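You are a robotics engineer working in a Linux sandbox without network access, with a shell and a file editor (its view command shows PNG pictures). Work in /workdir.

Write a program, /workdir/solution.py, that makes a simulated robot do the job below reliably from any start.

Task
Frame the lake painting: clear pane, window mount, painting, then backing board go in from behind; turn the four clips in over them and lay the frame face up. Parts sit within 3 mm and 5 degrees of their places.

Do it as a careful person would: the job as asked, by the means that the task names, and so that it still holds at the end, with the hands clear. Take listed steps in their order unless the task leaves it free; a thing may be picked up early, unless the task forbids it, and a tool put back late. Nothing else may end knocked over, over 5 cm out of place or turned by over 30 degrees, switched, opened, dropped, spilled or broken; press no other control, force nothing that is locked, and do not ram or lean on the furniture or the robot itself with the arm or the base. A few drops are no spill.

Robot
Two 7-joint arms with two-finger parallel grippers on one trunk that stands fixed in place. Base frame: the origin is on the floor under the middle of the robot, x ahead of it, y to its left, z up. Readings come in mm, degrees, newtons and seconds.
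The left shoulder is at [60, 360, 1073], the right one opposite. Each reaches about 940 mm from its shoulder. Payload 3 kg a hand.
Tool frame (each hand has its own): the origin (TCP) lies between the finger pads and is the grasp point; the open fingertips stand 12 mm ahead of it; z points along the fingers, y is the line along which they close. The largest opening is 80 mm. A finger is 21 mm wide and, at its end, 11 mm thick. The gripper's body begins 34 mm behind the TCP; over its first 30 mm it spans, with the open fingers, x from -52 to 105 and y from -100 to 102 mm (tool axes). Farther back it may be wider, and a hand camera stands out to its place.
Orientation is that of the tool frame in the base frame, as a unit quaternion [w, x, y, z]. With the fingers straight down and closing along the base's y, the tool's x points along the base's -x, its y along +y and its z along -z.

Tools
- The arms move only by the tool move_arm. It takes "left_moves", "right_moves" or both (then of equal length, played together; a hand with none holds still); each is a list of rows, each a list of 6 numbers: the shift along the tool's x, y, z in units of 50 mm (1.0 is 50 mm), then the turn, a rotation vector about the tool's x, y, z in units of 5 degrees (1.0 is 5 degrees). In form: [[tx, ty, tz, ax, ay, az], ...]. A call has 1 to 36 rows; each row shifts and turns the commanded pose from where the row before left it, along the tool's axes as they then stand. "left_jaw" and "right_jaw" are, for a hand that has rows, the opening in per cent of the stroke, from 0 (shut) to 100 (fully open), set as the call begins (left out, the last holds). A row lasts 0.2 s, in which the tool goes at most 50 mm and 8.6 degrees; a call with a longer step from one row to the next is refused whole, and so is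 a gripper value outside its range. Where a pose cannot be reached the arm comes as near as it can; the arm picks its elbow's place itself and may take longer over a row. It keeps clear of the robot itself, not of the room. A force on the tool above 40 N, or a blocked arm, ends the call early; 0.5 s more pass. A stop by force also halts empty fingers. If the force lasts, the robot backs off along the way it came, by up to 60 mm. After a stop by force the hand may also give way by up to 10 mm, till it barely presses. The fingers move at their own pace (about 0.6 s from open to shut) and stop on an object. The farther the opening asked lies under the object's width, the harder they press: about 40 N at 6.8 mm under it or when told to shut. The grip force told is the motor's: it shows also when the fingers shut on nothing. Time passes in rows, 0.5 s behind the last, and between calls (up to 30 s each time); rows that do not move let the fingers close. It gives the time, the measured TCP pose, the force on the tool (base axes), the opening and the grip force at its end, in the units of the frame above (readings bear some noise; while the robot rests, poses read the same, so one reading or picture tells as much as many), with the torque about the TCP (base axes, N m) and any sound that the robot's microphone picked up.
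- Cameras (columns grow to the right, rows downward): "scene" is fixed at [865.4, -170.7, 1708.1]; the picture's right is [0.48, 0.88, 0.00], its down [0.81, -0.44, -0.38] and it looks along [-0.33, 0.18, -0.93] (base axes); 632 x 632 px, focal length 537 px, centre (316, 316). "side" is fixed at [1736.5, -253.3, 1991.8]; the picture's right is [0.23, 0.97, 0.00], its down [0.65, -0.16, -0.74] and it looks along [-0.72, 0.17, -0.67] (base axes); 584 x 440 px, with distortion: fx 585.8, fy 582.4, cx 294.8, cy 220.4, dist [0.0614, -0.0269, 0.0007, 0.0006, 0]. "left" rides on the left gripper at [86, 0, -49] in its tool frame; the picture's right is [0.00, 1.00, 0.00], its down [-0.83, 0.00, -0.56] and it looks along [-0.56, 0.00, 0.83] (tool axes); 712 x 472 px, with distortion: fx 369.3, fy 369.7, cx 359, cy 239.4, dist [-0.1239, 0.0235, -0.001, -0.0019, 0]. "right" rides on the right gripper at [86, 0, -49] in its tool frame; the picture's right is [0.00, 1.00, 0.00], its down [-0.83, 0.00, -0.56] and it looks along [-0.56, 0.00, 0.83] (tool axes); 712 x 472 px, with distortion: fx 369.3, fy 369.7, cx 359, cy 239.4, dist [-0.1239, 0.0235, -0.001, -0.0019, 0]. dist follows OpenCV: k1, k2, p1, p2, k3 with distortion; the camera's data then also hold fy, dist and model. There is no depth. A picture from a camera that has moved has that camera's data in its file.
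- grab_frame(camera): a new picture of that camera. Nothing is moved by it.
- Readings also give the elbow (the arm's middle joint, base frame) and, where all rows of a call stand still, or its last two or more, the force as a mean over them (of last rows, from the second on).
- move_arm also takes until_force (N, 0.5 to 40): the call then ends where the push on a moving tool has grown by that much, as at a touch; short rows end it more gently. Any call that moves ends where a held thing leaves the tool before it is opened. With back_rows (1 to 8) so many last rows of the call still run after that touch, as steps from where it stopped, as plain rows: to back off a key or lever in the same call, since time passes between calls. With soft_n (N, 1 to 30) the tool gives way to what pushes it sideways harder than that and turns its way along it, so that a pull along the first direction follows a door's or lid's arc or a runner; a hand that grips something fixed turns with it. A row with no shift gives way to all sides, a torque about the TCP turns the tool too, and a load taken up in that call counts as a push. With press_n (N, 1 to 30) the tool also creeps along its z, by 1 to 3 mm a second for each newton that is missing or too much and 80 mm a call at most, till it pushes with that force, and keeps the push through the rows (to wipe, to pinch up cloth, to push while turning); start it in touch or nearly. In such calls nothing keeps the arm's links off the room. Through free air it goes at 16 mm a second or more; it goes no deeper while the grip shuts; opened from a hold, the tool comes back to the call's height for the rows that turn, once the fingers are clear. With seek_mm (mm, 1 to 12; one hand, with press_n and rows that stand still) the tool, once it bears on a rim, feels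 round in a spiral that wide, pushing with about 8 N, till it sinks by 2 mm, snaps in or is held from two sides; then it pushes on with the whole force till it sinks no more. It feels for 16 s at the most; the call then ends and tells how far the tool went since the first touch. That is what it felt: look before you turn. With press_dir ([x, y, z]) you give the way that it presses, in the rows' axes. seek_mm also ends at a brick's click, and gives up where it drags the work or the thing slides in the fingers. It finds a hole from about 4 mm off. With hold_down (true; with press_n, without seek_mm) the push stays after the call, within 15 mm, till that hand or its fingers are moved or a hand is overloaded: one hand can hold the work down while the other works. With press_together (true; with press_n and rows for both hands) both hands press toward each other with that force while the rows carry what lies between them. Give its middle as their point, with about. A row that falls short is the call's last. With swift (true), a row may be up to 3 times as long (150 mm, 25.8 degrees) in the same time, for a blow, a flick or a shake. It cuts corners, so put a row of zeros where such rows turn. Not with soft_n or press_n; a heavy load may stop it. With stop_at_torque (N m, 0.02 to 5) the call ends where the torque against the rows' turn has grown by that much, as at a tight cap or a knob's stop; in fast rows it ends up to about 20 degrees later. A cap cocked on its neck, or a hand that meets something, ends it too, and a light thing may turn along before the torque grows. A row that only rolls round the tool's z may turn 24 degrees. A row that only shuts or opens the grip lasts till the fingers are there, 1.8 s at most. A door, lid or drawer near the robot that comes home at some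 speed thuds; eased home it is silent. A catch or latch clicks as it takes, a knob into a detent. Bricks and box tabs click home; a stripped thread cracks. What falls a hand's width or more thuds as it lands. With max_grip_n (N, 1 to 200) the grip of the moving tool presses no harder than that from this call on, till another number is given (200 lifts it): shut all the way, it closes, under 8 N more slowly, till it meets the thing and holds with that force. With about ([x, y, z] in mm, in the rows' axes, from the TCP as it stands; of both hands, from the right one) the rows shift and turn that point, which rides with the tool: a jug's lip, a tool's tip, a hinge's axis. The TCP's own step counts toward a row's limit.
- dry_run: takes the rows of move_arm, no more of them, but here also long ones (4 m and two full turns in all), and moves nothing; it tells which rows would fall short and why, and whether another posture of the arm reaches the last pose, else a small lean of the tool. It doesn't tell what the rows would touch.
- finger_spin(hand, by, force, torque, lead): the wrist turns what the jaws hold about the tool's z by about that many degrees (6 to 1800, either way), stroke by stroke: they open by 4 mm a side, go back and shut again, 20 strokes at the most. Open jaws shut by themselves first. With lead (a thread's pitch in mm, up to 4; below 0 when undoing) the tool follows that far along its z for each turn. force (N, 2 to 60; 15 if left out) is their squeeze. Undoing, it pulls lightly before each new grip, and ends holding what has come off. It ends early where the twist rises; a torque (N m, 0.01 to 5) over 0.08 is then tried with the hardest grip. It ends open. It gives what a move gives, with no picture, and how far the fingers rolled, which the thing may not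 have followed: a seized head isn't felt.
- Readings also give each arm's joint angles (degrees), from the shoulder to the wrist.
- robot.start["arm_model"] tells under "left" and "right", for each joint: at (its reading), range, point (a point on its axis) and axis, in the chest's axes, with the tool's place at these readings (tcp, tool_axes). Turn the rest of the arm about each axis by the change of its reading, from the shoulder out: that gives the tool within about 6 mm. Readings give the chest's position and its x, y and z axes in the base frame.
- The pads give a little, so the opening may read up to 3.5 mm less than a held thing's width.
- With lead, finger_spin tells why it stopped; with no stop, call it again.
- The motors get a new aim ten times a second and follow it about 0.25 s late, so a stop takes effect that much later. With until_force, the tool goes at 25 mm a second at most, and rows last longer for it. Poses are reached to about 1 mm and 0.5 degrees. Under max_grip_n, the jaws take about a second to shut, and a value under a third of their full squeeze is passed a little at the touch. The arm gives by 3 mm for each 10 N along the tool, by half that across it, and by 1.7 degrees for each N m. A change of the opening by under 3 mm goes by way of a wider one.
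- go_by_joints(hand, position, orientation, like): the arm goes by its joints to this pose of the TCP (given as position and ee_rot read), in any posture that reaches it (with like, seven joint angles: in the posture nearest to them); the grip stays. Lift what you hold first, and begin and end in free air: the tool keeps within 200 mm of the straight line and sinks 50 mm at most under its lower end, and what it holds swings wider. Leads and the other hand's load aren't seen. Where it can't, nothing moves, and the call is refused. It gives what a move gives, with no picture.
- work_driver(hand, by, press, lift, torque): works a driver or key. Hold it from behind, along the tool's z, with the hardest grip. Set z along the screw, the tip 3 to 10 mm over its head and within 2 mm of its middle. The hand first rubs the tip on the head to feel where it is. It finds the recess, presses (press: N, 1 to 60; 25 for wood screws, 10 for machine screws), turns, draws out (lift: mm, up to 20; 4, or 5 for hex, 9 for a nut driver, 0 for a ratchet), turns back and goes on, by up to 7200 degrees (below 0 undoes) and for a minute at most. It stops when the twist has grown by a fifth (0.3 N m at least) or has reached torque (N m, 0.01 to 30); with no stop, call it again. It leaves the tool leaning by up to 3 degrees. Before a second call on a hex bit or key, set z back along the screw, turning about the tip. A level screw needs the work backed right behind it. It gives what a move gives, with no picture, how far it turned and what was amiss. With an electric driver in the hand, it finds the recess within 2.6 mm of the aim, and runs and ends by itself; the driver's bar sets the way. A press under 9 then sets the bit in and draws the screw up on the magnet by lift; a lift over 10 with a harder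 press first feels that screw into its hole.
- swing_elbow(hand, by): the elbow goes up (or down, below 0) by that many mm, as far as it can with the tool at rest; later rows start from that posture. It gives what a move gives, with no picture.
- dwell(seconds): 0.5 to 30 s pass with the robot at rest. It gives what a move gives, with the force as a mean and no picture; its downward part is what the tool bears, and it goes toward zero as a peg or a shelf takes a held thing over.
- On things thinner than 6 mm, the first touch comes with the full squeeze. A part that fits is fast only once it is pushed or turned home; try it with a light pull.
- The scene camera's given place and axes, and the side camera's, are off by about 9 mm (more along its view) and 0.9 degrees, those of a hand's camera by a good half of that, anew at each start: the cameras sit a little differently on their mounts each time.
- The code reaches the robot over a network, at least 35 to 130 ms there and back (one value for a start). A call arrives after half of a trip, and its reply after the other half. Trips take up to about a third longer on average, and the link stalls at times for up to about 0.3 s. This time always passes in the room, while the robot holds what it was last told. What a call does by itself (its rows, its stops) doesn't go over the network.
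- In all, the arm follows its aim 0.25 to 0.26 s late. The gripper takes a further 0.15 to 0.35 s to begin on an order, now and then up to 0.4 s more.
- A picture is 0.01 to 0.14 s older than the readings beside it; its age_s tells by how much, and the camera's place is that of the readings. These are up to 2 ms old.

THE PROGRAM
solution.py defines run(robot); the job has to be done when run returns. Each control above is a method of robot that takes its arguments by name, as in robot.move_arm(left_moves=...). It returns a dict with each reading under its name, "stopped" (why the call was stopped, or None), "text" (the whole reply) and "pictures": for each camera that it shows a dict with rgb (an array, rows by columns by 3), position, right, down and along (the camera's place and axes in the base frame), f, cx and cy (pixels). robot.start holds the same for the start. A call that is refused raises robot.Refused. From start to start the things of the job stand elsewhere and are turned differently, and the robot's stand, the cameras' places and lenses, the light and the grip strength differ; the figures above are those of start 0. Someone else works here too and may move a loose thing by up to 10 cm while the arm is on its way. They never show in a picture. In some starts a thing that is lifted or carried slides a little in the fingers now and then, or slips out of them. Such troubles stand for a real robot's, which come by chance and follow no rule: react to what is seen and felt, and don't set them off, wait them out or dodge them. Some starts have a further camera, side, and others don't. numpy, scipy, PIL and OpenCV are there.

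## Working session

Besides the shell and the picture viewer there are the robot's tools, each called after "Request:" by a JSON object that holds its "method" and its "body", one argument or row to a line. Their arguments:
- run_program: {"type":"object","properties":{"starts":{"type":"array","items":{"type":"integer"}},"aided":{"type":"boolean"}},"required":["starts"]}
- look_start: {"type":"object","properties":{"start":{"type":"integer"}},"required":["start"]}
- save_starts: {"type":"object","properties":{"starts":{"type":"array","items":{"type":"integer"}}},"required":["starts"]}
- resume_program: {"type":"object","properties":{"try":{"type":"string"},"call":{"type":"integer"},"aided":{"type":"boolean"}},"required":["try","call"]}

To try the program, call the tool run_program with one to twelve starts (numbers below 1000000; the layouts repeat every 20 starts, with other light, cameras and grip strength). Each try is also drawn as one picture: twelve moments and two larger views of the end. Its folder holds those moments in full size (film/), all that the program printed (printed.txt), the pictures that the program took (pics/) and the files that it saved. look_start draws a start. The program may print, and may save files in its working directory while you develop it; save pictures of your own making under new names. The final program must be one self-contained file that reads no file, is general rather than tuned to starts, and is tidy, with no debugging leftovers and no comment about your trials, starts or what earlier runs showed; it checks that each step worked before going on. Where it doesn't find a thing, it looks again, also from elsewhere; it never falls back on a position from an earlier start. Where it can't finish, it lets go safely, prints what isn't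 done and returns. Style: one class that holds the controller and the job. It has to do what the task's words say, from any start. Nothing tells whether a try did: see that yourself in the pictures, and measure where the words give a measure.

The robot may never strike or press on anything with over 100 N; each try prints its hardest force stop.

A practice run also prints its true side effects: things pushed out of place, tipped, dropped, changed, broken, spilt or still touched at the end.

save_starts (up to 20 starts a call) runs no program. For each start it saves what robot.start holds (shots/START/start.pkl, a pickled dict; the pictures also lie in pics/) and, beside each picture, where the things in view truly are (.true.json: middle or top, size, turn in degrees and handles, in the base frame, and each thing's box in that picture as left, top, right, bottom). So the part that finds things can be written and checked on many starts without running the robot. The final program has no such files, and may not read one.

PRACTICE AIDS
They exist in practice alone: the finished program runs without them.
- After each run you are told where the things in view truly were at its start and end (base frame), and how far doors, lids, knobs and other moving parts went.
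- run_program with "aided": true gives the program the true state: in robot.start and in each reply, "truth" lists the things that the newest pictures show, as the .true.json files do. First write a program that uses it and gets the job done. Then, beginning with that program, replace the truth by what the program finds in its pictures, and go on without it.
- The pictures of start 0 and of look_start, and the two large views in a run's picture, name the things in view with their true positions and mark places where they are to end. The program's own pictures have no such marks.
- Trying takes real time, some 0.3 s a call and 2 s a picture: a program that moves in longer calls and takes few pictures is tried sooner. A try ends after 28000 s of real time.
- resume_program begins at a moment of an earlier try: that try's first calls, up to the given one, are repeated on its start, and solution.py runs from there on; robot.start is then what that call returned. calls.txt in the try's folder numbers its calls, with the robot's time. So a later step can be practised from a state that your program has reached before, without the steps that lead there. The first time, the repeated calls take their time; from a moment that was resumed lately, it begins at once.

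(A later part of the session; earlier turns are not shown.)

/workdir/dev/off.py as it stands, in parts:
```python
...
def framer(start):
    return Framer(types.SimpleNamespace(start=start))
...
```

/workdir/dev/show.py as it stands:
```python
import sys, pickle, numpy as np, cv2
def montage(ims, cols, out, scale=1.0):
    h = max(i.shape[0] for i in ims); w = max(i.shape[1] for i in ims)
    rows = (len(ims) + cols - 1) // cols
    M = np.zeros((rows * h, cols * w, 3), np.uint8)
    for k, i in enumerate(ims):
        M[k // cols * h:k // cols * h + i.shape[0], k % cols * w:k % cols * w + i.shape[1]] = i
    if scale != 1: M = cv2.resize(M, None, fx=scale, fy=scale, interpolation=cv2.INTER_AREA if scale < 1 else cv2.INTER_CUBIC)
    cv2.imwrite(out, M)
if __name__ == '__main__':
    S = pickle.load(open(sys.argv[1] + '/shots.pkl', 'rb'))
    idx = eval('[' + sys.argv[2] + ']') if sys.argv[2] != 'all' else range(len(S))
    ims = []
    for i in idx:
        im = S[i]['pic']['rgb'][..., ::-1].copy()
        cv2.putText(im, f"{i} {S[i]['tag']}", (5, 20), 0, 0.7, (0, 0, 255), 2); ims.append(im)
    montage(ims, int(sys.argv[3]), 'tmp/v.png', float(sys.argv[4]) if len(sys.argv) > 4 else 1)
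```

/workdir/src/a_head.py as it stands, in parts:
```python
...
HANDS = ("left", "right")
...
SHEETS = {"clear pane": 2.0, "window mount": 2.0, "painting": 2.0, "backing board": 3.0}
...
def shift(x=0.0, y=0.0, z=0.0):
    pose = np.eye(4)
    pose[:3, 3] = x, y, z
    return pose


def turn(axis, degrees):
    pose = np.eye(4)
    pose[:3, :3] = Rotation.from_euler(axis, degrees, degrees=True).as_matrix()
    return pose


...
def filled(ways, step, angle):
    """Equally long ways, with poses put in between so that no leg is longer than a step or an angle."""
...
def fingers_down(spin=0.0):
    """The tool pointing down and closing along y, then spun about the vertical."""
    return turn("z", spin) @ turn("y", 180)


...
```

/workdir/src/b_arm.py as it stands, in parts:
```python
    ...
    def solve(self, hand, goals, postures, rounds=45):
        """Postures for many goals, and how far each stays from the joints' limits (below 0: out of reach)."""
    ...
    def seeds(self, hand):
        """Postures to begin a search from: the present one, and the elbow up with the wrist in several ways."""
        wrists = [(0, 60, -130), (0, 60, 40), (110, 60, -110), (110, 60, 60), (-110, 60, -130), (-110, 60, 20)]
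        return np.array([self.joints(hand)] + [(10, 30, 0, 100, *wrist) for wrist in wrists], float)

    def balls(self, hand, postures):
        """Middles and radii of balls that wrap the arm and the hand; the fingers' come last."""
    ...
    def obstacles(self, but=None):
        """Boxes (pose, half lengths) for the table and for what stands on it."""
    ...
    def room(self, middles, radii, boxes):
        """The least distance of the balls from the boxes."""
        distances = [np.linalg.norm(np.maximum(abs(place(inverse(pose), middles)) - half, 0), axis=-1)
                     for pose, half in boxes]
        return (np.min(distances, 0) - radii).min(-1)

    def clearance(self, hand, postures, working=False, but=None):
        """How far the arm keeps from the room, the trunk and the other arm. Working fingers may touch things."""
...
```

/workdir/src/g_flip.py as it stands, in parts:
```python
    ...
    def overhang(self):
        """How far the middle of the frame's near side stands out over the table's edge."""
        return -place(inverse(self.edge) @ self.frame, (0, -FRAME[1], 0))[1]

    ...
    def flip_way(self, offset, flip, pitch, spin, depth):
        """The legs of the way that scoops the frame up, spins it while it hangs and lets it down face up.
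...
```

```bash
cd /workdir; cat >> dev/off.py <<'E'
def why(F, hand, way, but=None):
    W = filled([way], 30, 20)[0]; q, sp = F.solve(hand, np.array([W[0]] * 7), F.seeds(hand))
    for i in range(7):
        if sp[i] < 0: continue
        p = q[i:i + 1]; out = f'{hand} {p[0].round().astype(int)} '
        for k, w in enumerate(W):
            p2, s = F.solve(hand, w[None], p, 8); c = F.clearance(hand, p2, k > 0, but)
            if s[0] < 3 or c[0] < 3 or abs(p2 - p).max() > 70:
                m, r = F.balls(hand, p2); d = [F.room(m[:, j:j + 1], r[j:j + 1], F.obstacles(but))[0] for j in range(len(r) - 2)]
                out += f'dies {k}/{len(W)} spare {s[0]:.0f} clear {c[0]:.0f} ball {np.argmin(d)} {min(d):.0f} q {p2[0].round().astype(int)}'; break
            p = p2
        print(out)
E
cat > tmp/t4.py <<'E'
exec(open('dev/off.py').read())
F=framer(pickle.load(open('shots/0/start.pkl','rb'))); F.seated=list(SHEETS)
for h,y in(('left',521),('right',-521)):
    q,_=F.solve(h,[shift(459,y,1130)@fingers_down()],F.seeds(h)[1]); F.readings[h+'_joint angles']=q[0]
x,y,a,ea,d=672.6,24.6,-45,-45,136
F.frame=shift(x,y,760)@turn('z',a); F.edge=F.frame@turn('z',ea-a)@shift(y=-d); F.frame=F.frame@shift(y=F.overhang()-27)
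for h in HANDS:
  for opt in [(20,0,30,180,140),(20,180,30,-180,140),(20,180,42,180,140)]:
    scoop, rear, swing, land, leave, _=F.flip_way(*opt); print(opt)
    why(F,h,[*scoop[:2], scoop[-1], rear[-1], *swing[1::3], land[0], land[-1], leave[-3], leave[-1]])
E
python3 tmp/t4.py
```

```text
(20, 0, 30, 180, 140)
left [  58   58    0   77  -60   78 -136] dies 30/36 spare 52 clear -13 ball 7 -13 q [ 68  47 -27  98 -49  54  38]
left [  46   59   17   76  -72   85 -133] dies 30/36 spare 54 clear -13 ball 7 -13 q [ 58  45 -15  97 -57  59  42]
left [  47   59   15   76  -71   85 -133] dies 30/36 spare 54 clear -13 ball 7 -13 q [ 59  45 -16  97 -56  59  42]
(20, 180, 30, -180, 140)
left [ 40  61  27  76 -80  90  48] dies 30/36 spare 48 clear -13 ball 33 -13 q [  18   51   35   95  -87   84 -131]
left [ 87  67 -42  80 -21  62  29] dies 30/36 spare 55 clear -13 ball 33 -13 q [  47   44   -2   96  -65   65 -135]
left [ 59  58  -2  77 -58  77  44] dies 30/36 spare 53 clear -13 ball 33 -13 q [  30   46   20   95  -78   75 -132]
left [ 47  59  15  76 -71  85  47] dies 30/36 spare 50 clear -13 ball 33 -13 q [  23   49   29   95  -84   80 -132]
left [ 46  59  16  76 -72  85  47] dies 30/36 spare 50 clear -13 ball 33 -13 q [  22   49   30   95  -84   80 -132]
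(20, 180, 42, 180, 140)
left [ 35  56  26  81 -72  79  45] dies 20/35 spare 1 clear 205 ball 27 205 q [ 23  31   4  91  -3  58 118]
left [ 82  60 -38  85 -18  55  25] dies 22/35 spare -26 clear 205 ball 27 205 q [ 73  47 -60  91  43  68 119]
left [ 54  52   0  83 -53  67  40] dies 21/35 spare -18 clear 205 ball 27 205 q [ 50  33 -27  92  17  59 119]
left [ 43  53  15  82 -64  74  44] dies 21/35 spare -31 clear 205 ball 27 205 q [ 44  32 -20  92  12  58 119]
left [ 41  54  18  82 -66  75  44] dies 20/35 spare 3 clear 205 ball 27 205 q [ 28  31  -2  91   1  58 116]
(20, 0, 30, 180, 140)
right [ -8  30  27 133 151  37  87] dies 9/36 spare -28 clear 105 ball 19 105 q [  3  49  41  78 145 -33  94]
(20, 180, 30, -180, 140)
right [ 29  26  -7 136 150  44 -76] dies 16/36 spare -2 clear 205 ball 27 205 q [ 64  45 -45  82  33  66 119]
right [ 15  26   6 135 150  42 -82] dies 16/36 spare -4 clear 205 ball 27 205 q [ 63  44 -43  83  31  66 119]
right [ 27  26  -5 135 150  44 -77] dies 16/36 spare -2 clear 205 ball 27 205 q [ 64  44 -44  82  32  66 119]
(20, 180, 42, 180, 140)
right [ 37  26 -11 129 142  28 -64] dies 29/35 spare 3 clear 3 ball 33 3 q [   1   45   32  125    2  -30 -121]
right [ -48   63   59  125 -155   16 -183] dies 8/35 spare -50 clear 102 ball 21 102 q [  42   46  -30   80 -130  -33 -144]
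right [ 30  26  -4 128 143  26 -68] dies 29/35 spare 3 clear 3 ball 33 3 q [   3   45   30  125   -1  -30 -118]
right [ 40  27 -13 129 142  28 -63] dies 29/35 spare 3 clear 3 ball 33 3 q [   1   46   33  125    3  -30 -122]
right [ -48   63   59  125 -155   16 -183] dies 8/35 spare -50 clear 102 ball 21 102 q [  42   46  -30   80 -130  -33 -144]
```

```bash
cd /workdir && ls -la . src dev tmp && cat src/a_head.py src/b_arm.py
```

```text
.:
total 100
drwxr-xr-x 10 agent agent  4096 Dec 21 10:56 .
drwxr-xr-x 22 root  root   4096 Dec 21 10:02 ..
drwxr-xr-x  2 agent agent  4096 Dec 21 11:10 __pycache__
drwxr-xr-x  2 agent agent  4096 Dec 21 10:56 dev
drwxr-xr-x  2 agent agent  4096 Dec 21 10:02 pics
drwxr-xr-x 15 agent agent  4096 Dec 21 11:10 runs
drwxr-xr-x 22 agent agent  4096 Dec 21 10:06 shots
-rw-r--r--  1 agent agent 53430 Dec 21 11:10 solution.py
drwxr-xr-x  2 agent agent  4096 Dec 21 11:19 src
drwxr-xr-x  3 agent agent  4096 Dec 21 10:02 start0
drwxr-xr-x  2 agent agent  4096 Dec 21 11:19 tmp

dev:
total 72
drwxr-xr-x  2 agent agent 4096 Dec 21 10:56 .
drwxr-xr-x 10 agent agent 4096 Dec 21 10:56 ..
-rw-r--r--  1 agent agent 3380 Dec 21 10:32 base.py
-rwxr-xr-x  1 agent agent  247 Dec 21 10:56 build.sh
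-rw-r--r--  1 agent agent 1310 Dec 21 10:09 e1.py
-rw-r--r--  1 agent agent 1636 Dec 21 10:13 e2.py
-rw-r--r--  1 agent agent 3217 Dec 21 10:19 e3.py
-rw-r--r--  1 agent agent 3349 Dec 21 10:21 e4.py
-rw-r--r--  1 agent agent 3826 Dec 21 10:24 e5.py
-rw-r--r--  1 agent agent 3484 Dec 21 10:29 e6.py
-rw-r--r--  1 agent agent 2489 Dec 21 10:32 e7.py
-rw-r--r--  1 agent agent 1644 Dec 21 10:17 kin.py
-rw-r--r--  1 agent agent 2410 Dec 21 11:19 off.py
-rw-r--r--  1 agent agent 2347 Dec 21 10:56 rec.py
-rw-r--r--  1 agent agent  962 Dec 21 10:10 show.py
-rw-r--r--  1 agent agent  634 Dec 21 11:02 shows.py
-rw-r--r--  1 agent agent 1193 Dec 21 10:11 vis0.py
-rw-r--r--  1 agent agent  137 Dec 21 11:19 x1.py

src:
total 84
drwxr-xr-x  2 agent agent  4096 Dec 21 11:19 .
drwxr-xr-x 10 agent agent  4096 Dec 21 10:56 ..
-rw-r--r--  1 agent agent  4506 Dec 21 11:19 a_head.py
-rw-r--r--  1 agent agent 15429 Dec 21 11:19 b_arm.py
-rw-r--r--  1 agent agent  9953 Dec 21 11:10 c_see.py
-rw-r--r--  1 agent agent 12423 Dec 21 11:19 d_find.py
-rw-r--r--  1 agent agent  9027 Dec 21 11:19 e_sheets.py
-rw-r--r--  1 agent agent  3593 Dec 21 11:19 f_clips.py
-rw-r--r--  1 agent agent  7578 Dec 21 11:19 g_flip.py

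tmp:
total 14184
drwxr-xr-x  2 agent agent    4096 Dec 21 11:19 .
drwxr-xr-x 10 agent agent    4096 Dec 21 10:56 ..
-rw-r--r--  1 agent agent   13042 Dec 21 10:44 L.pkl
-rw-r--r--  1 agent agent    1377 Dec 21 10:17 k1.py
-rw-r--r--  1 agent agent    2591 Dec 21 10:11 m1.py
-rw-r--r--  1 agent agent    2691 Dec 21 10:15 m2.py
-rw-r--r--  1 agent agent 3588244 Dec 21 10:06 sheet0.png
-rw-r--r--  1 agent agent 3409395 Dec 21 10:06 sheet1.png
-rw-r--r--  1 agent agent 3365060 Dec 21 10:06 sheet2.png
-rw-r--r--  1 agent agent 1201593 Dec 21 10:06 sheet3.png
-rw-r--r--  1 agent agent    1046 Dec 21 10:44 t1.py
-rw-r--r--  1 agent agent    1105 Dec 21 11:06 t2.py
-rw-r--r--  1 agent agent    1427 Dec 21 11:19 t3.py
-rw-r--r--  1 agent agent     669 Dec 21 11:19 t4.py
-rw-r--r--  1 agent agent 2886215 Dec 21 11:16 v.png
-rw-r--r--  1 agent agent     228 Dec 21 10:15 x.pkl
-rw-r--r--  1 agent agent     381 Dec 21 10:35 z.py
"""Frames the lake painting: four sheets go into the frame, the clips are turned, the frame is turned over.

Poses are 4x4 matrices in the base frame (mm). The frame's and a block's own axes have their origin on the
table, x along the long side, y away from the robot and z up. A sheet's have their origin in its middle, x
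along its long side, y towards its top edge and z out of its face.
"""
import itertools

import cv2
import numpy as np
from scipy.ndimage import gaussian_filter1d
from scipy.optimize import least_squares
from scipy.spatial.transform import Rotation

HANDS = ("left", "right")
OTHER = {"left": "right", "right": "left"}
UP = np.array([0.0, 0.0, 1.0])
ROLLS = range(0, 360, 30)

# The things: half lengths and heights in mm.
TABLE_GUESS = 760.0
FRAME, FRAME_HEIGHT = np.array([110.9, 85.4]), 18.0
REBATE, REBATE_FLOOR = np.array([90.0, 64.5]), 8.4
PIVOTS, FIN_HEIGHT = np.array([100.5, 75.0]), 10.0
BLOCK, BLOCK_HEIGHT = np.array([65.0, 44.0]), 22.0
SLOT, SLOT_FLOOR, SLOT_LEAN = 22.0, 6.0, 3.7
SHEET = np.array([89.0, 63.5])
SHEETS = {"clear pane": 2.0, "window mount": 2.0, "painting": 2.0, "backing board": 3.0}
CLIPS = {"near": (0, -1), "right": (1, 0), "far": (0, 1), "left": (-1, 0)}

# A sheet goes in at this slope, in degrees, held this far from its top edge.
SLOPE, BITE = 55.0, 4.5
# To be taken up, the frame stands out this far over the table's edge.
OVERHANG = 27.0

# The hand: fingertips, camera and the balls (x, y, z, radius) that wrap it, in the tool's axes.
TIP, TIP_THICKNESS = 12.0, 11.0
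CAMERA = np.array([[0, -0.8271, -0.562, 86], [1, 0, 0, 0], [0, -0.562, 0.8271, -49], [0, 0, 0, 1]])
HAND_BALLS = np.array(
    [(x, y, z, 20) for x in (-14, 14) for y in range(-84, 85, 28) for z in (-53, -84)]
    + [(-34, 0, -53, 20), (-60, 0, -92, 32), (50, 0, -80, 22), (87, 0, -56, 27)]
    + [(0, 0, z, 62) for z in (-135, -200, -255)], float)

# The robot's own plate and arm feet as boxes (middle, half lengths), from its chest.
TRUNK = [((0, 0, -358), (160, 480, 25)), ((45, 360, -130), (95, 85, 210)), ((45, -360, -130), (95, 85, 210))]


def shift(x=0.0, y=0.0, z=0.0):
    pose = np.eye(4)
    pose[:3, 3] = x, y, z
    return pose


def turn(axis, degrees):
    pose = np.eye(4)
    pose[:3, :3] = Rotation.from_euler(axis, degrees, degrees=True).as_matrix()
    return pose


def inverse(pose):
    return np.linalg.inv(pose)


def place(pose, points):
    return np.asarray(points, float) @ pose[:3, :3].T + pose[:3, 3]


def yaw(pose):
    return np.degrees(np.arctan2(pose[1, 0], pose[0, 0]))


def apart(a, b):
    """Distance and angle between two poses."""
    angle = Rotation.from_matrix(a[:3, :3].T @ b[:3, :3]).magnitude()
    return np.linalg.norm(a[:3, 3] - b[:3, 3]), np.degrees(angle)


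def filled(ways, step, angle):
    """Equally long ways, with poses put in between so that no leg is longer than a step or an angle."""
    ways = np.array(ways)
    poses = [ways[:, 0]]
    for a, b in zip(ways.swapaxes(0, 1), ways.swapaxes(0, 1)[1:]):
        rotation = Rotation.from_matrix(a[:, :3, :3].swapaxes(1, 2) @ b[:, :3, :3]).as_rotvec(degrees=True)
        distance = b[:, :3, 3] - a[:, :3, 3]
        count = int(max(np.linalg.norm(distance, axis=1).max() / step, np.linalg.norm(rotation, axis=1).max() / angle))
        for share in np.linspace(0, 1, count + 2)[1:]:
            poses.append(a.copy())
            poses[-1][:, :3, :3] = a[:, :3, :3] @ Rotation.from_rotvec(rotation * share, degrees=True).as_matrix()
            poses[-1][:, :3, 3] += distance * share
    return np.stack(poses, 1)


def box(half_x, half_y, height):
    """The corners of a box that stands on the origin."""
    return np.array(list(itertools.product((-half_x, half_x), (-half_y, half_y), (0, height))))


def fingers_down(spin=0.0):
    """The tool pointing down and closing along y, then spun about the vertical."""
    return turn("z", spin) @ turn("y", 180)


class Framer:
    """The controller and the job. A step that does not work out raises RuntimeError."""

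    def __init__(self, robot):
        self.robot = robot
        self.readings = dict(robot.start)
        self.random = np.random.default_rng(0)
        self.arms = {hand: self.arm_model(hand) for hand in HANDS}
        self.mounts = {hand: np.eye(4) for hand in HANDS}
        self.table = TABLE_GUESS
        self.edge = None
        self.frame = None
        self.blocks = {}
        self.slots = {}
        self.seated = []
        self.clips_turned = False
        self.face_up = False

    # ---- Readings and moves ----

    def call(self, control, **arguments):
        reply = getattr(self.robot, control)(**arguments)
        self.readings.update(reply)
        return reply

    def tool(self, hand):
        w, x, y, z = self.readings[hand + "_ee_rot"]
        pose = shift(*self.readings[hand + "_position"])
        pose[:3, :3] = Rotation.from_quat([x, y, z, w]).as_matrix()
        return pose

    def joints(self, hand):
        return np.array(self.readings[hand + "_joint angles"], float)

    def gap(self, hand):
        return self.readings[hand + "_finger_gap"]

    def force(self, hand):
        """The force on the resting tool, as a mean."""
        return np.array(self.call("dwell", seconds=0.5)[hand + "_contact_force"])

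    def rows(self, hand, way, step, angle):
        poses = filled([[self.tool(hand), *way]], step, angle)[0]
        steps = inverse(poses[:-1]) @ poses[1:]
        turns = Rotation.from_matrix(steps[:, :3, :3]).as_rotvec(degrees=True)
        return np.hstack([steps[:, :3, 3] / 50, turns / 5]).tolist()

    def move(self, hand, *way, step=35.0, angle=7.0, jaw=None, **options):
        """Goes through the poses in straight lines. Tells whether it went on to the end without a stop."""
        rows = self.rows(hand, way, step, angle)
        if jaw is not None:
            options[hand + "_jaw"] = jaw / 0.8
        for first in range(0, len(rows), 36):
            if self.call("move_arm", **{hand + "_moves": rows[first:first + 36]}, **options)["stopped"]:
                return False
        return True

    def go(self, hand, *way, **options):
        """A move that has to arrive."""
        unstopped = self.move(hand, *way, **options)
        for _ in range(2):
            distance, angle = apart(self.tool(hand), way[-1])
            if distance < 5 and angle < 2:
                return
            if not unstopped or distance > 25 or angle > 10:
                break
            unstopped = self.move(hand, way[-1], step=10)
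        raise RuntimeError(f"the {hand} hand did not get where it was sent ({self.readings['stopped']})")

    def home_in(self, hand, goal, point=(0, 0, 0), within=(0.4, 0.4, 0.4), **options):
        """Corrects the pose till a point that rides with the tool is in place, measured along the frame's axes."""
        for attempt in range(7):
            now = self.tool(hand)
            miss = place(goal, point) - place(now, point)
            askew = apart(now, goal)[1] > 0.55
            if not askew and (abs(miss @ self.frame[:3, :3]) < np.array(within) + 0.05 * attempt).all():
                return
            if not self.move(hand, goal if askew else shift(*miss) @ now, step=5, **options):
                return

    def grip(self, hand, gap, **options):
        self.call("move_arm", **{hand + "_moves": [[0] * 6], hand + "_jaw": gap / 0.8}, **options)
        return self.gap(hand)

    def open_wide(self, hand):
        """Gets the fingers out of the camera's way."""
        if self.gap(hand) < 75:
            self.grip(hand, 80)

    def feel(self, hand, goal, force=3.0, step=2.0):
        """Creeps towards a pose. Tells whether something stood in the way."""
        return not self.move(hand, goal, step=step, until_force=force)

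    def lift(self, hand, height):
        self.move(hand, shift(z=height) @ self.tool(hand))

    def in_reach(self, hand, way):
        reply = self.robot.dry_run(**{hand + "_moves": self.rows(hand, way, 400, 90)})
        self.note("dry run", reply["text"][:300]) if "every row is in reach" not in reply["text"] else None  # DEV
        return "every row is in reach" in reply["text"]

    # ---- The arms' model, and ways through free air ----

    def arm_model(self, hand):
        model = self.robot.start["arm_model"][hand]
        chest = shift(*self.robot.start["chest position"])
        chest[:3, :3] = np.transpose(self.robot.start["chest axes"])
        points = place(chest, model["point"])
        axes = np.array(model["axis"]) @ chest[:3, :3].T
        axes /= np.linalg.norm(axes, axis=1, keepdims=True)
        twists = np.zeros((7, 4, 4))
        twists[:, :3, :3] = np.cross(np.eye(3), axes[:, None])
        twists[:, :3, 3] = np.cross(points, axes)
        tool = shift(*model["tcp"])
        tool[:3, :3] = np.transpose(model["tool_axes"])
        low, high = np.transpose(model["range"])
        return dict(at=np.array(model["at"]), low=low, high=high, points=points, axes=axes, twists=twists,
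                    tool=chest @ tool)

    def links(self, hand, postures):
        """Tool poses, joint points and joint axes for many postures at once."""
        arm = self.arms[hand]
        angles = np.radians(postures - arm["at"])[:, :, None, None]
        chain = np.tile(np.eye(4), (len(postures), 1, 1))
        points, axes = [], []
        for joint, twist in enumerate(arm["twists"]):
            points.append(chain[:, :3, :3] @ arm["points"][joint] + chain[:, :3, 3])
            axes.append(chain[:, :3, :3] @ arm["axes"][joint])
            angle = angles[:, joint]
            chain = chain @ (np.eye(4) + np.sin(angle) * twist + (1 - np.cos(angle)) * (twist @ twist))
        return chain @ arm["tool"], np.stack(points, 1), np.stack(axes, 1)

    def solve(self, hand, goals, postures, rounds=45):
        """Postures for many goals, and how far each stays from the joints' limits (below 0: out of reach)."""
        arm = self.arms[hand]
        middle, half = (arm["high"] + arm["low"]) / 2, (arm["high"] - arm["low"]) / 2
        goals = np.asarray(goals)
        postures = np.broadcast_to(postures, (len(goals), 7))
        for left in range(rounds, -1, -1):
            tools, points, axes = self.links(hand, postures)
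            twist = Rotation.from_matrix(goals[:, :3, :3] @ tools[:, :3, :3].swapaxes(1, 2)).as_rotvec()
            miss = np.hstack([goals[:, :3, 3] - tools[:, :3, 3], 300 * twist])
            if left == 0:
                break
            jacobian = np.dstack([np.cross(axes, tools[:, None, :3, 3] - points), 300 * axes]).swapaxes(1, 2)
            off_middle = (postures - middle) / half
            drift = (left > 5) * (-0.2 * off_middle ** 7 - 0.03 * off_middle * [0, 0, 1, 0, 0, 0, 0])
            rest = miss[..., None] - jacobian @ drift[..., None]
            pull = np.linalg.solve(jacobian @ jacobian.swapaxes(1, 2) + 150 * np.eye(6), rest)
            change = drift + (jacobian.swapaxes(1, 2) @ pull)[..., 0]
            change *= np.minimum(1, 0.3 / (abs(change).max(1, keepdims=True) + 1e-9))
            postures = np.clip(postures + np.degrees(change), arm["low"], arm["high"])
        spare = np.minimum(postures - arm["low"], arm["high"] - postures)
        spare[:, 3] = np.minimum(spare[:, 3], 2 * (postures[:, 3] - 27))
        miss = np.linalg.norm(miss, axis=1)
        return postures, np.where(miss < 1.5, spare.min(1), -miss)

    def seeds(self, hand):
        """Postures to begin a search from: the present one, and the elbow up with the wrist in several ways."""
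        wrists = [(0, 60, -130), (0, 60, 40), (110, 60, -110), (110, 60, 60), (-110, 60, -130), (-110, 60, 20)]
        return np.array([self.joints(hand)] + [(10, 30, 0, 100, *wrist) for wrist in wrists], float)

    def balls(self, hand, postures):
        """Middles and radii of balls that wrap the arm and the hand; the fingers' come last."""
        tools, points, _ = self.links(hand, postures)
        shoulder, elbow, wrist = points[:, 0], points[:, 3], points[:, 4]
        arm = [shoulder + (elbow - shoulder) * k for k in (0.3, 0.65, 1)]
        arm += [elbow + (wrist - elbow) * k for k in (0.25, 0.5, 0.75, 1)]
        fingers = [(0, side * (self.gap(hand) / 2 + 7), -3, 16) for side in (-1, 1)]
        own = np.vstack([HAND_BALLS, fingers])
        middles = own[:, :3] @ tools[:, :3, :3].swapaxes(1, 2) + tools[:, None, :3, 3]
        return np.concatenate([np.stack(arm, 1), middles], 1), np.r_[85, 85, 85, 75, 80, 80, 80, own[:, 3]]

    def standing(self, name, lean=SLOT_LEAN):
        """A sheet's pose in its slot."""
        hand, side = self.slots[name]
        return self.blocks[hand] @ shift(0, side * SLOT, SLOT_FLOOR) @ turn("x", 90 - lean) @ shift(y=SHEET[1])

    def obstacles(self, but=None):
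        """Boxes (pose, half lengths) for the table and for what stands on it."""
        table = shift(z=self.table) if self.edge is None else self.edge @ shift(y=2000)
        boxes = [(table @ shift(z=-25), (2000, 2000, 25))]
        if self.frame is not None:
            boxes.append((self.frame, (*FRAME, FRAME_HEIGHT)))
            boxes += [(self.frame @ shift(*PIVOTS * side), (8, 8, FRAME_HEIGHT + FIN_HEIGHT)) for side in CLIPS.values()]
        if not self.slots and not self.seated:
            boxes.append((table, (2000, 2000, SLOT_FLOOR + 2 * SHEET[1])))
        boxes += [(block, (*BLOCK, BLOCK_HEIGHT)) for block in self.blocks.values()]
        return boxes + [(self.standing(name, 0), (SHEET[0] + 10, SHEET[1], 16)) for name in self.slots if name != but]

    def room(self, middles, radii, boxes):
        """The least distance of the balls from the boxes."""
        distances = [np.linalg.norm(np.maximum(abs(place(inverse(pose), middles)) - half, 0), axis=-1)
                     for pose, half in boxes]
        return (np.min(distances, 0) - radii).min(-1)

    def clearance(self, hand, postures, working=False, but=None):
        """How far the arm keeps from the room, the trunk and the other arm. Working fingers may touch things."""
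        middles, radii = self.balls(hand, postures)
        if working:
            middles, radii = middles[:, :-2], radii[:-2]
        others, their_radii = self.balls(OTHER[hand], self.joints(OTHER[hand])[None])
        squares = (middles ** 2).sum(-1)[..., None] + (others[0] ** 2).sum(-1) - 2 * middles @ others[0].T
        from_arm = (np.sqrt(np.maximum(squares, 0)) - radii[:, None] - their_radii).min((1, 2))
        trunk = [(shift(*self.robot.start["chest position"]) @ shift(*middle), half) for middle, half in TRUNK]
        from_trunk = self.room(middles[:, 5:], radii[5:], trunk)
        return np.min([self.room(middles, radii, self.obstacles(but)), from_arm - 25, from_trunk - 15], 0)

    def routes(self, hand, goal):
        """Free ways to a posture, straight or by one posture between, the shortest first."""
        start = self.joints(hand)
        arm = self.arms[hand]
        ends = self.clearance(hand, np.array([start, goal])) - 3
        share = np.linspace(0, 1, 41)
        needed = np.minimum(45, np.minimum(ends[0] + 200 * share, ends[1] + 200 * share[::-1]))
        for count, spread in ((1, 0), (40, 12), (60, 25), (80, 40)):
            vias = (start + goal) / 2 + self.random.normal(0, spread, (count, 7))
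            vias = np.clip(vias, arm["low"] + 8, arm["high"] - 8)
            ways = np.concatenate([np.linspace(start, vias, 21, axis=1)[:, :-1], np.linspace(vias, goal, 21, axis=1)], 1)
            free = (self.clearance(hand, ways.reshape(-1, 7)).reshape(count, -1) >= needed).all(1)
            lengths = np.linalg.norm(vias - start, axis=1) + np.linalg.norm(goal - vias, axis=1)
            for index in [i for i in np.argsort(lengths) if free[i]][:2]:
                yield [vias[index], goal] if spread else [goal]

    def travel(self, hand, pose, posture):
        """Takes the empty hand to a pose by its joints. Tells whether it got there."""
        for route in itertools.islice(self.routes(hand, posture), 3):
            stages = [self.joints(hand)]
            for corner in route:
                count = int(abs(corner - stages[-1]).max() // 60) + 1
                stages += list(np.linspace(stages[-1], corner, count + 1)[1:])
            poses = list(self.links(hand, np.array(stages[1:]))[0][:-1]) + [pose]
            try:
                for stage, through in zip(stages[1:], poses):
                    x, y, z, w = Rotation.from_matrix(through[:3, :3]).as_quat().tolist()
                    if self.call("go_by_joints", hand=hand, position=through[:3, 3].tolist(),
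                                 orientation=[w, x, y, z], like=stage.tolist())["stopped"]:
                        raise RuntimeError(f"the {hand} arm met something on its way")
            except self.robot.Refused:
                if abs(self.joints(hand) - stages[0]).max() > 1:
                    return False
                continue
            return apart(self.tool(hand), pose)[0] < 8
        return False

    def choose(self, hand, ways, costs=0, but=None):
        """Those of several equally long ways that the arm can follow, as (cost, index, first posture)."""
        seeds, ways = self.seeds(hand), filled(ways, 30, 20)
        index = np.repeat(np.arange(len(ways)), len(seeds))
        first, spare = self.solve(hand, ways[index, 0], np.tile(seeds, (len(ways), 1)))
        clear = self.clearance(hand, first)
        distinct = np.zeros(len(index), bool)
        distinct[np.unique(np.column_stack([index, np.round(first / 25)]), axis=0, return_index=True)[1]] = True
        postures = first
        for step in range(1, ways.shape[1] + 1):
            good = (spare > 3) & (clear > 3) & distinct
            index, first, postures, spare, clear, distinct = (
                column[good] for column in (index, first, postures, spare, clear, distinct))
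            if step == ways.shape[1] or not good.any():
                break
            onward, margin = self.solve(hand, ways[index, step], postures, 8)
            distinct = abs(onward - postures).max(1) < 70
            postures, spare = onward, np.minimum(spare, margin)
            clear = np.minimum(clear, self.clearance(hand, postures, True, but))
        cost = (np.linalg.norm((first - self.joints(hand)) * [1, 1, 1, 1, 0.7, 0.7, 0.4], axis=1) / 10
                + np.maximum(0, 30 - spare) + np.maximum(0, 30 - clear) / 2 + abs(first[:, 2]) / 6
                + np.broadcast_to(costs, len(ways))[index])
        return [(cost[i], index[i], first[i]) for i in np.argsort(cost)]

    def try_reach(self, ways, costs=0, hands=HANDS, but=None):
        """Takes an empty hand to the start of the most convenient way. Tells which hand and which way, or None."""
        if len(hands) > 1:
            for hand in hands:
                self.retire(hand)
        choices = [(*choice, hand) for hand in hands for choice in self.choose(hand, ways, costs, but)[:8]]
        self.note("reach", len(ways), [(c[3], int(c[1]), round(c[0])) for c in sorted(choices, key=lambda c: c[0])[:5]])  # DEV
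        for _, index, posture, hand in sorted(choices, key=lambda choice: choice[0]):
            way = ways[index]
            if self.travel(hand, way[0], posture) and (len(way) == 1 or self.in_reach(hand, way[1:])):
                return hand, index
        return None

    def reach(self, ways, costs=0, hands=HANDS):
        choice = self.try_reach(ways, costs, hands)
        if choice is None:
            raise RuntimeError("no arm has a free way to where it is needed")
        return choice

    def retire(self, hand):
        """Takes the empty hand up and to its own side, out of the other's way."""
        x, y, _ = self.arms[hand]["points"][0]
        spot = shift(x, y, self.table + 370) @ turn("z", 22 * np.sign(y)) @ shift(430)
        if apart(self.tool(hand), spot)[0] > 30:
            self.reach([[spot @ fingers_down(spin)] for spin in range(0, 360, 45)], hands=[hand])
```

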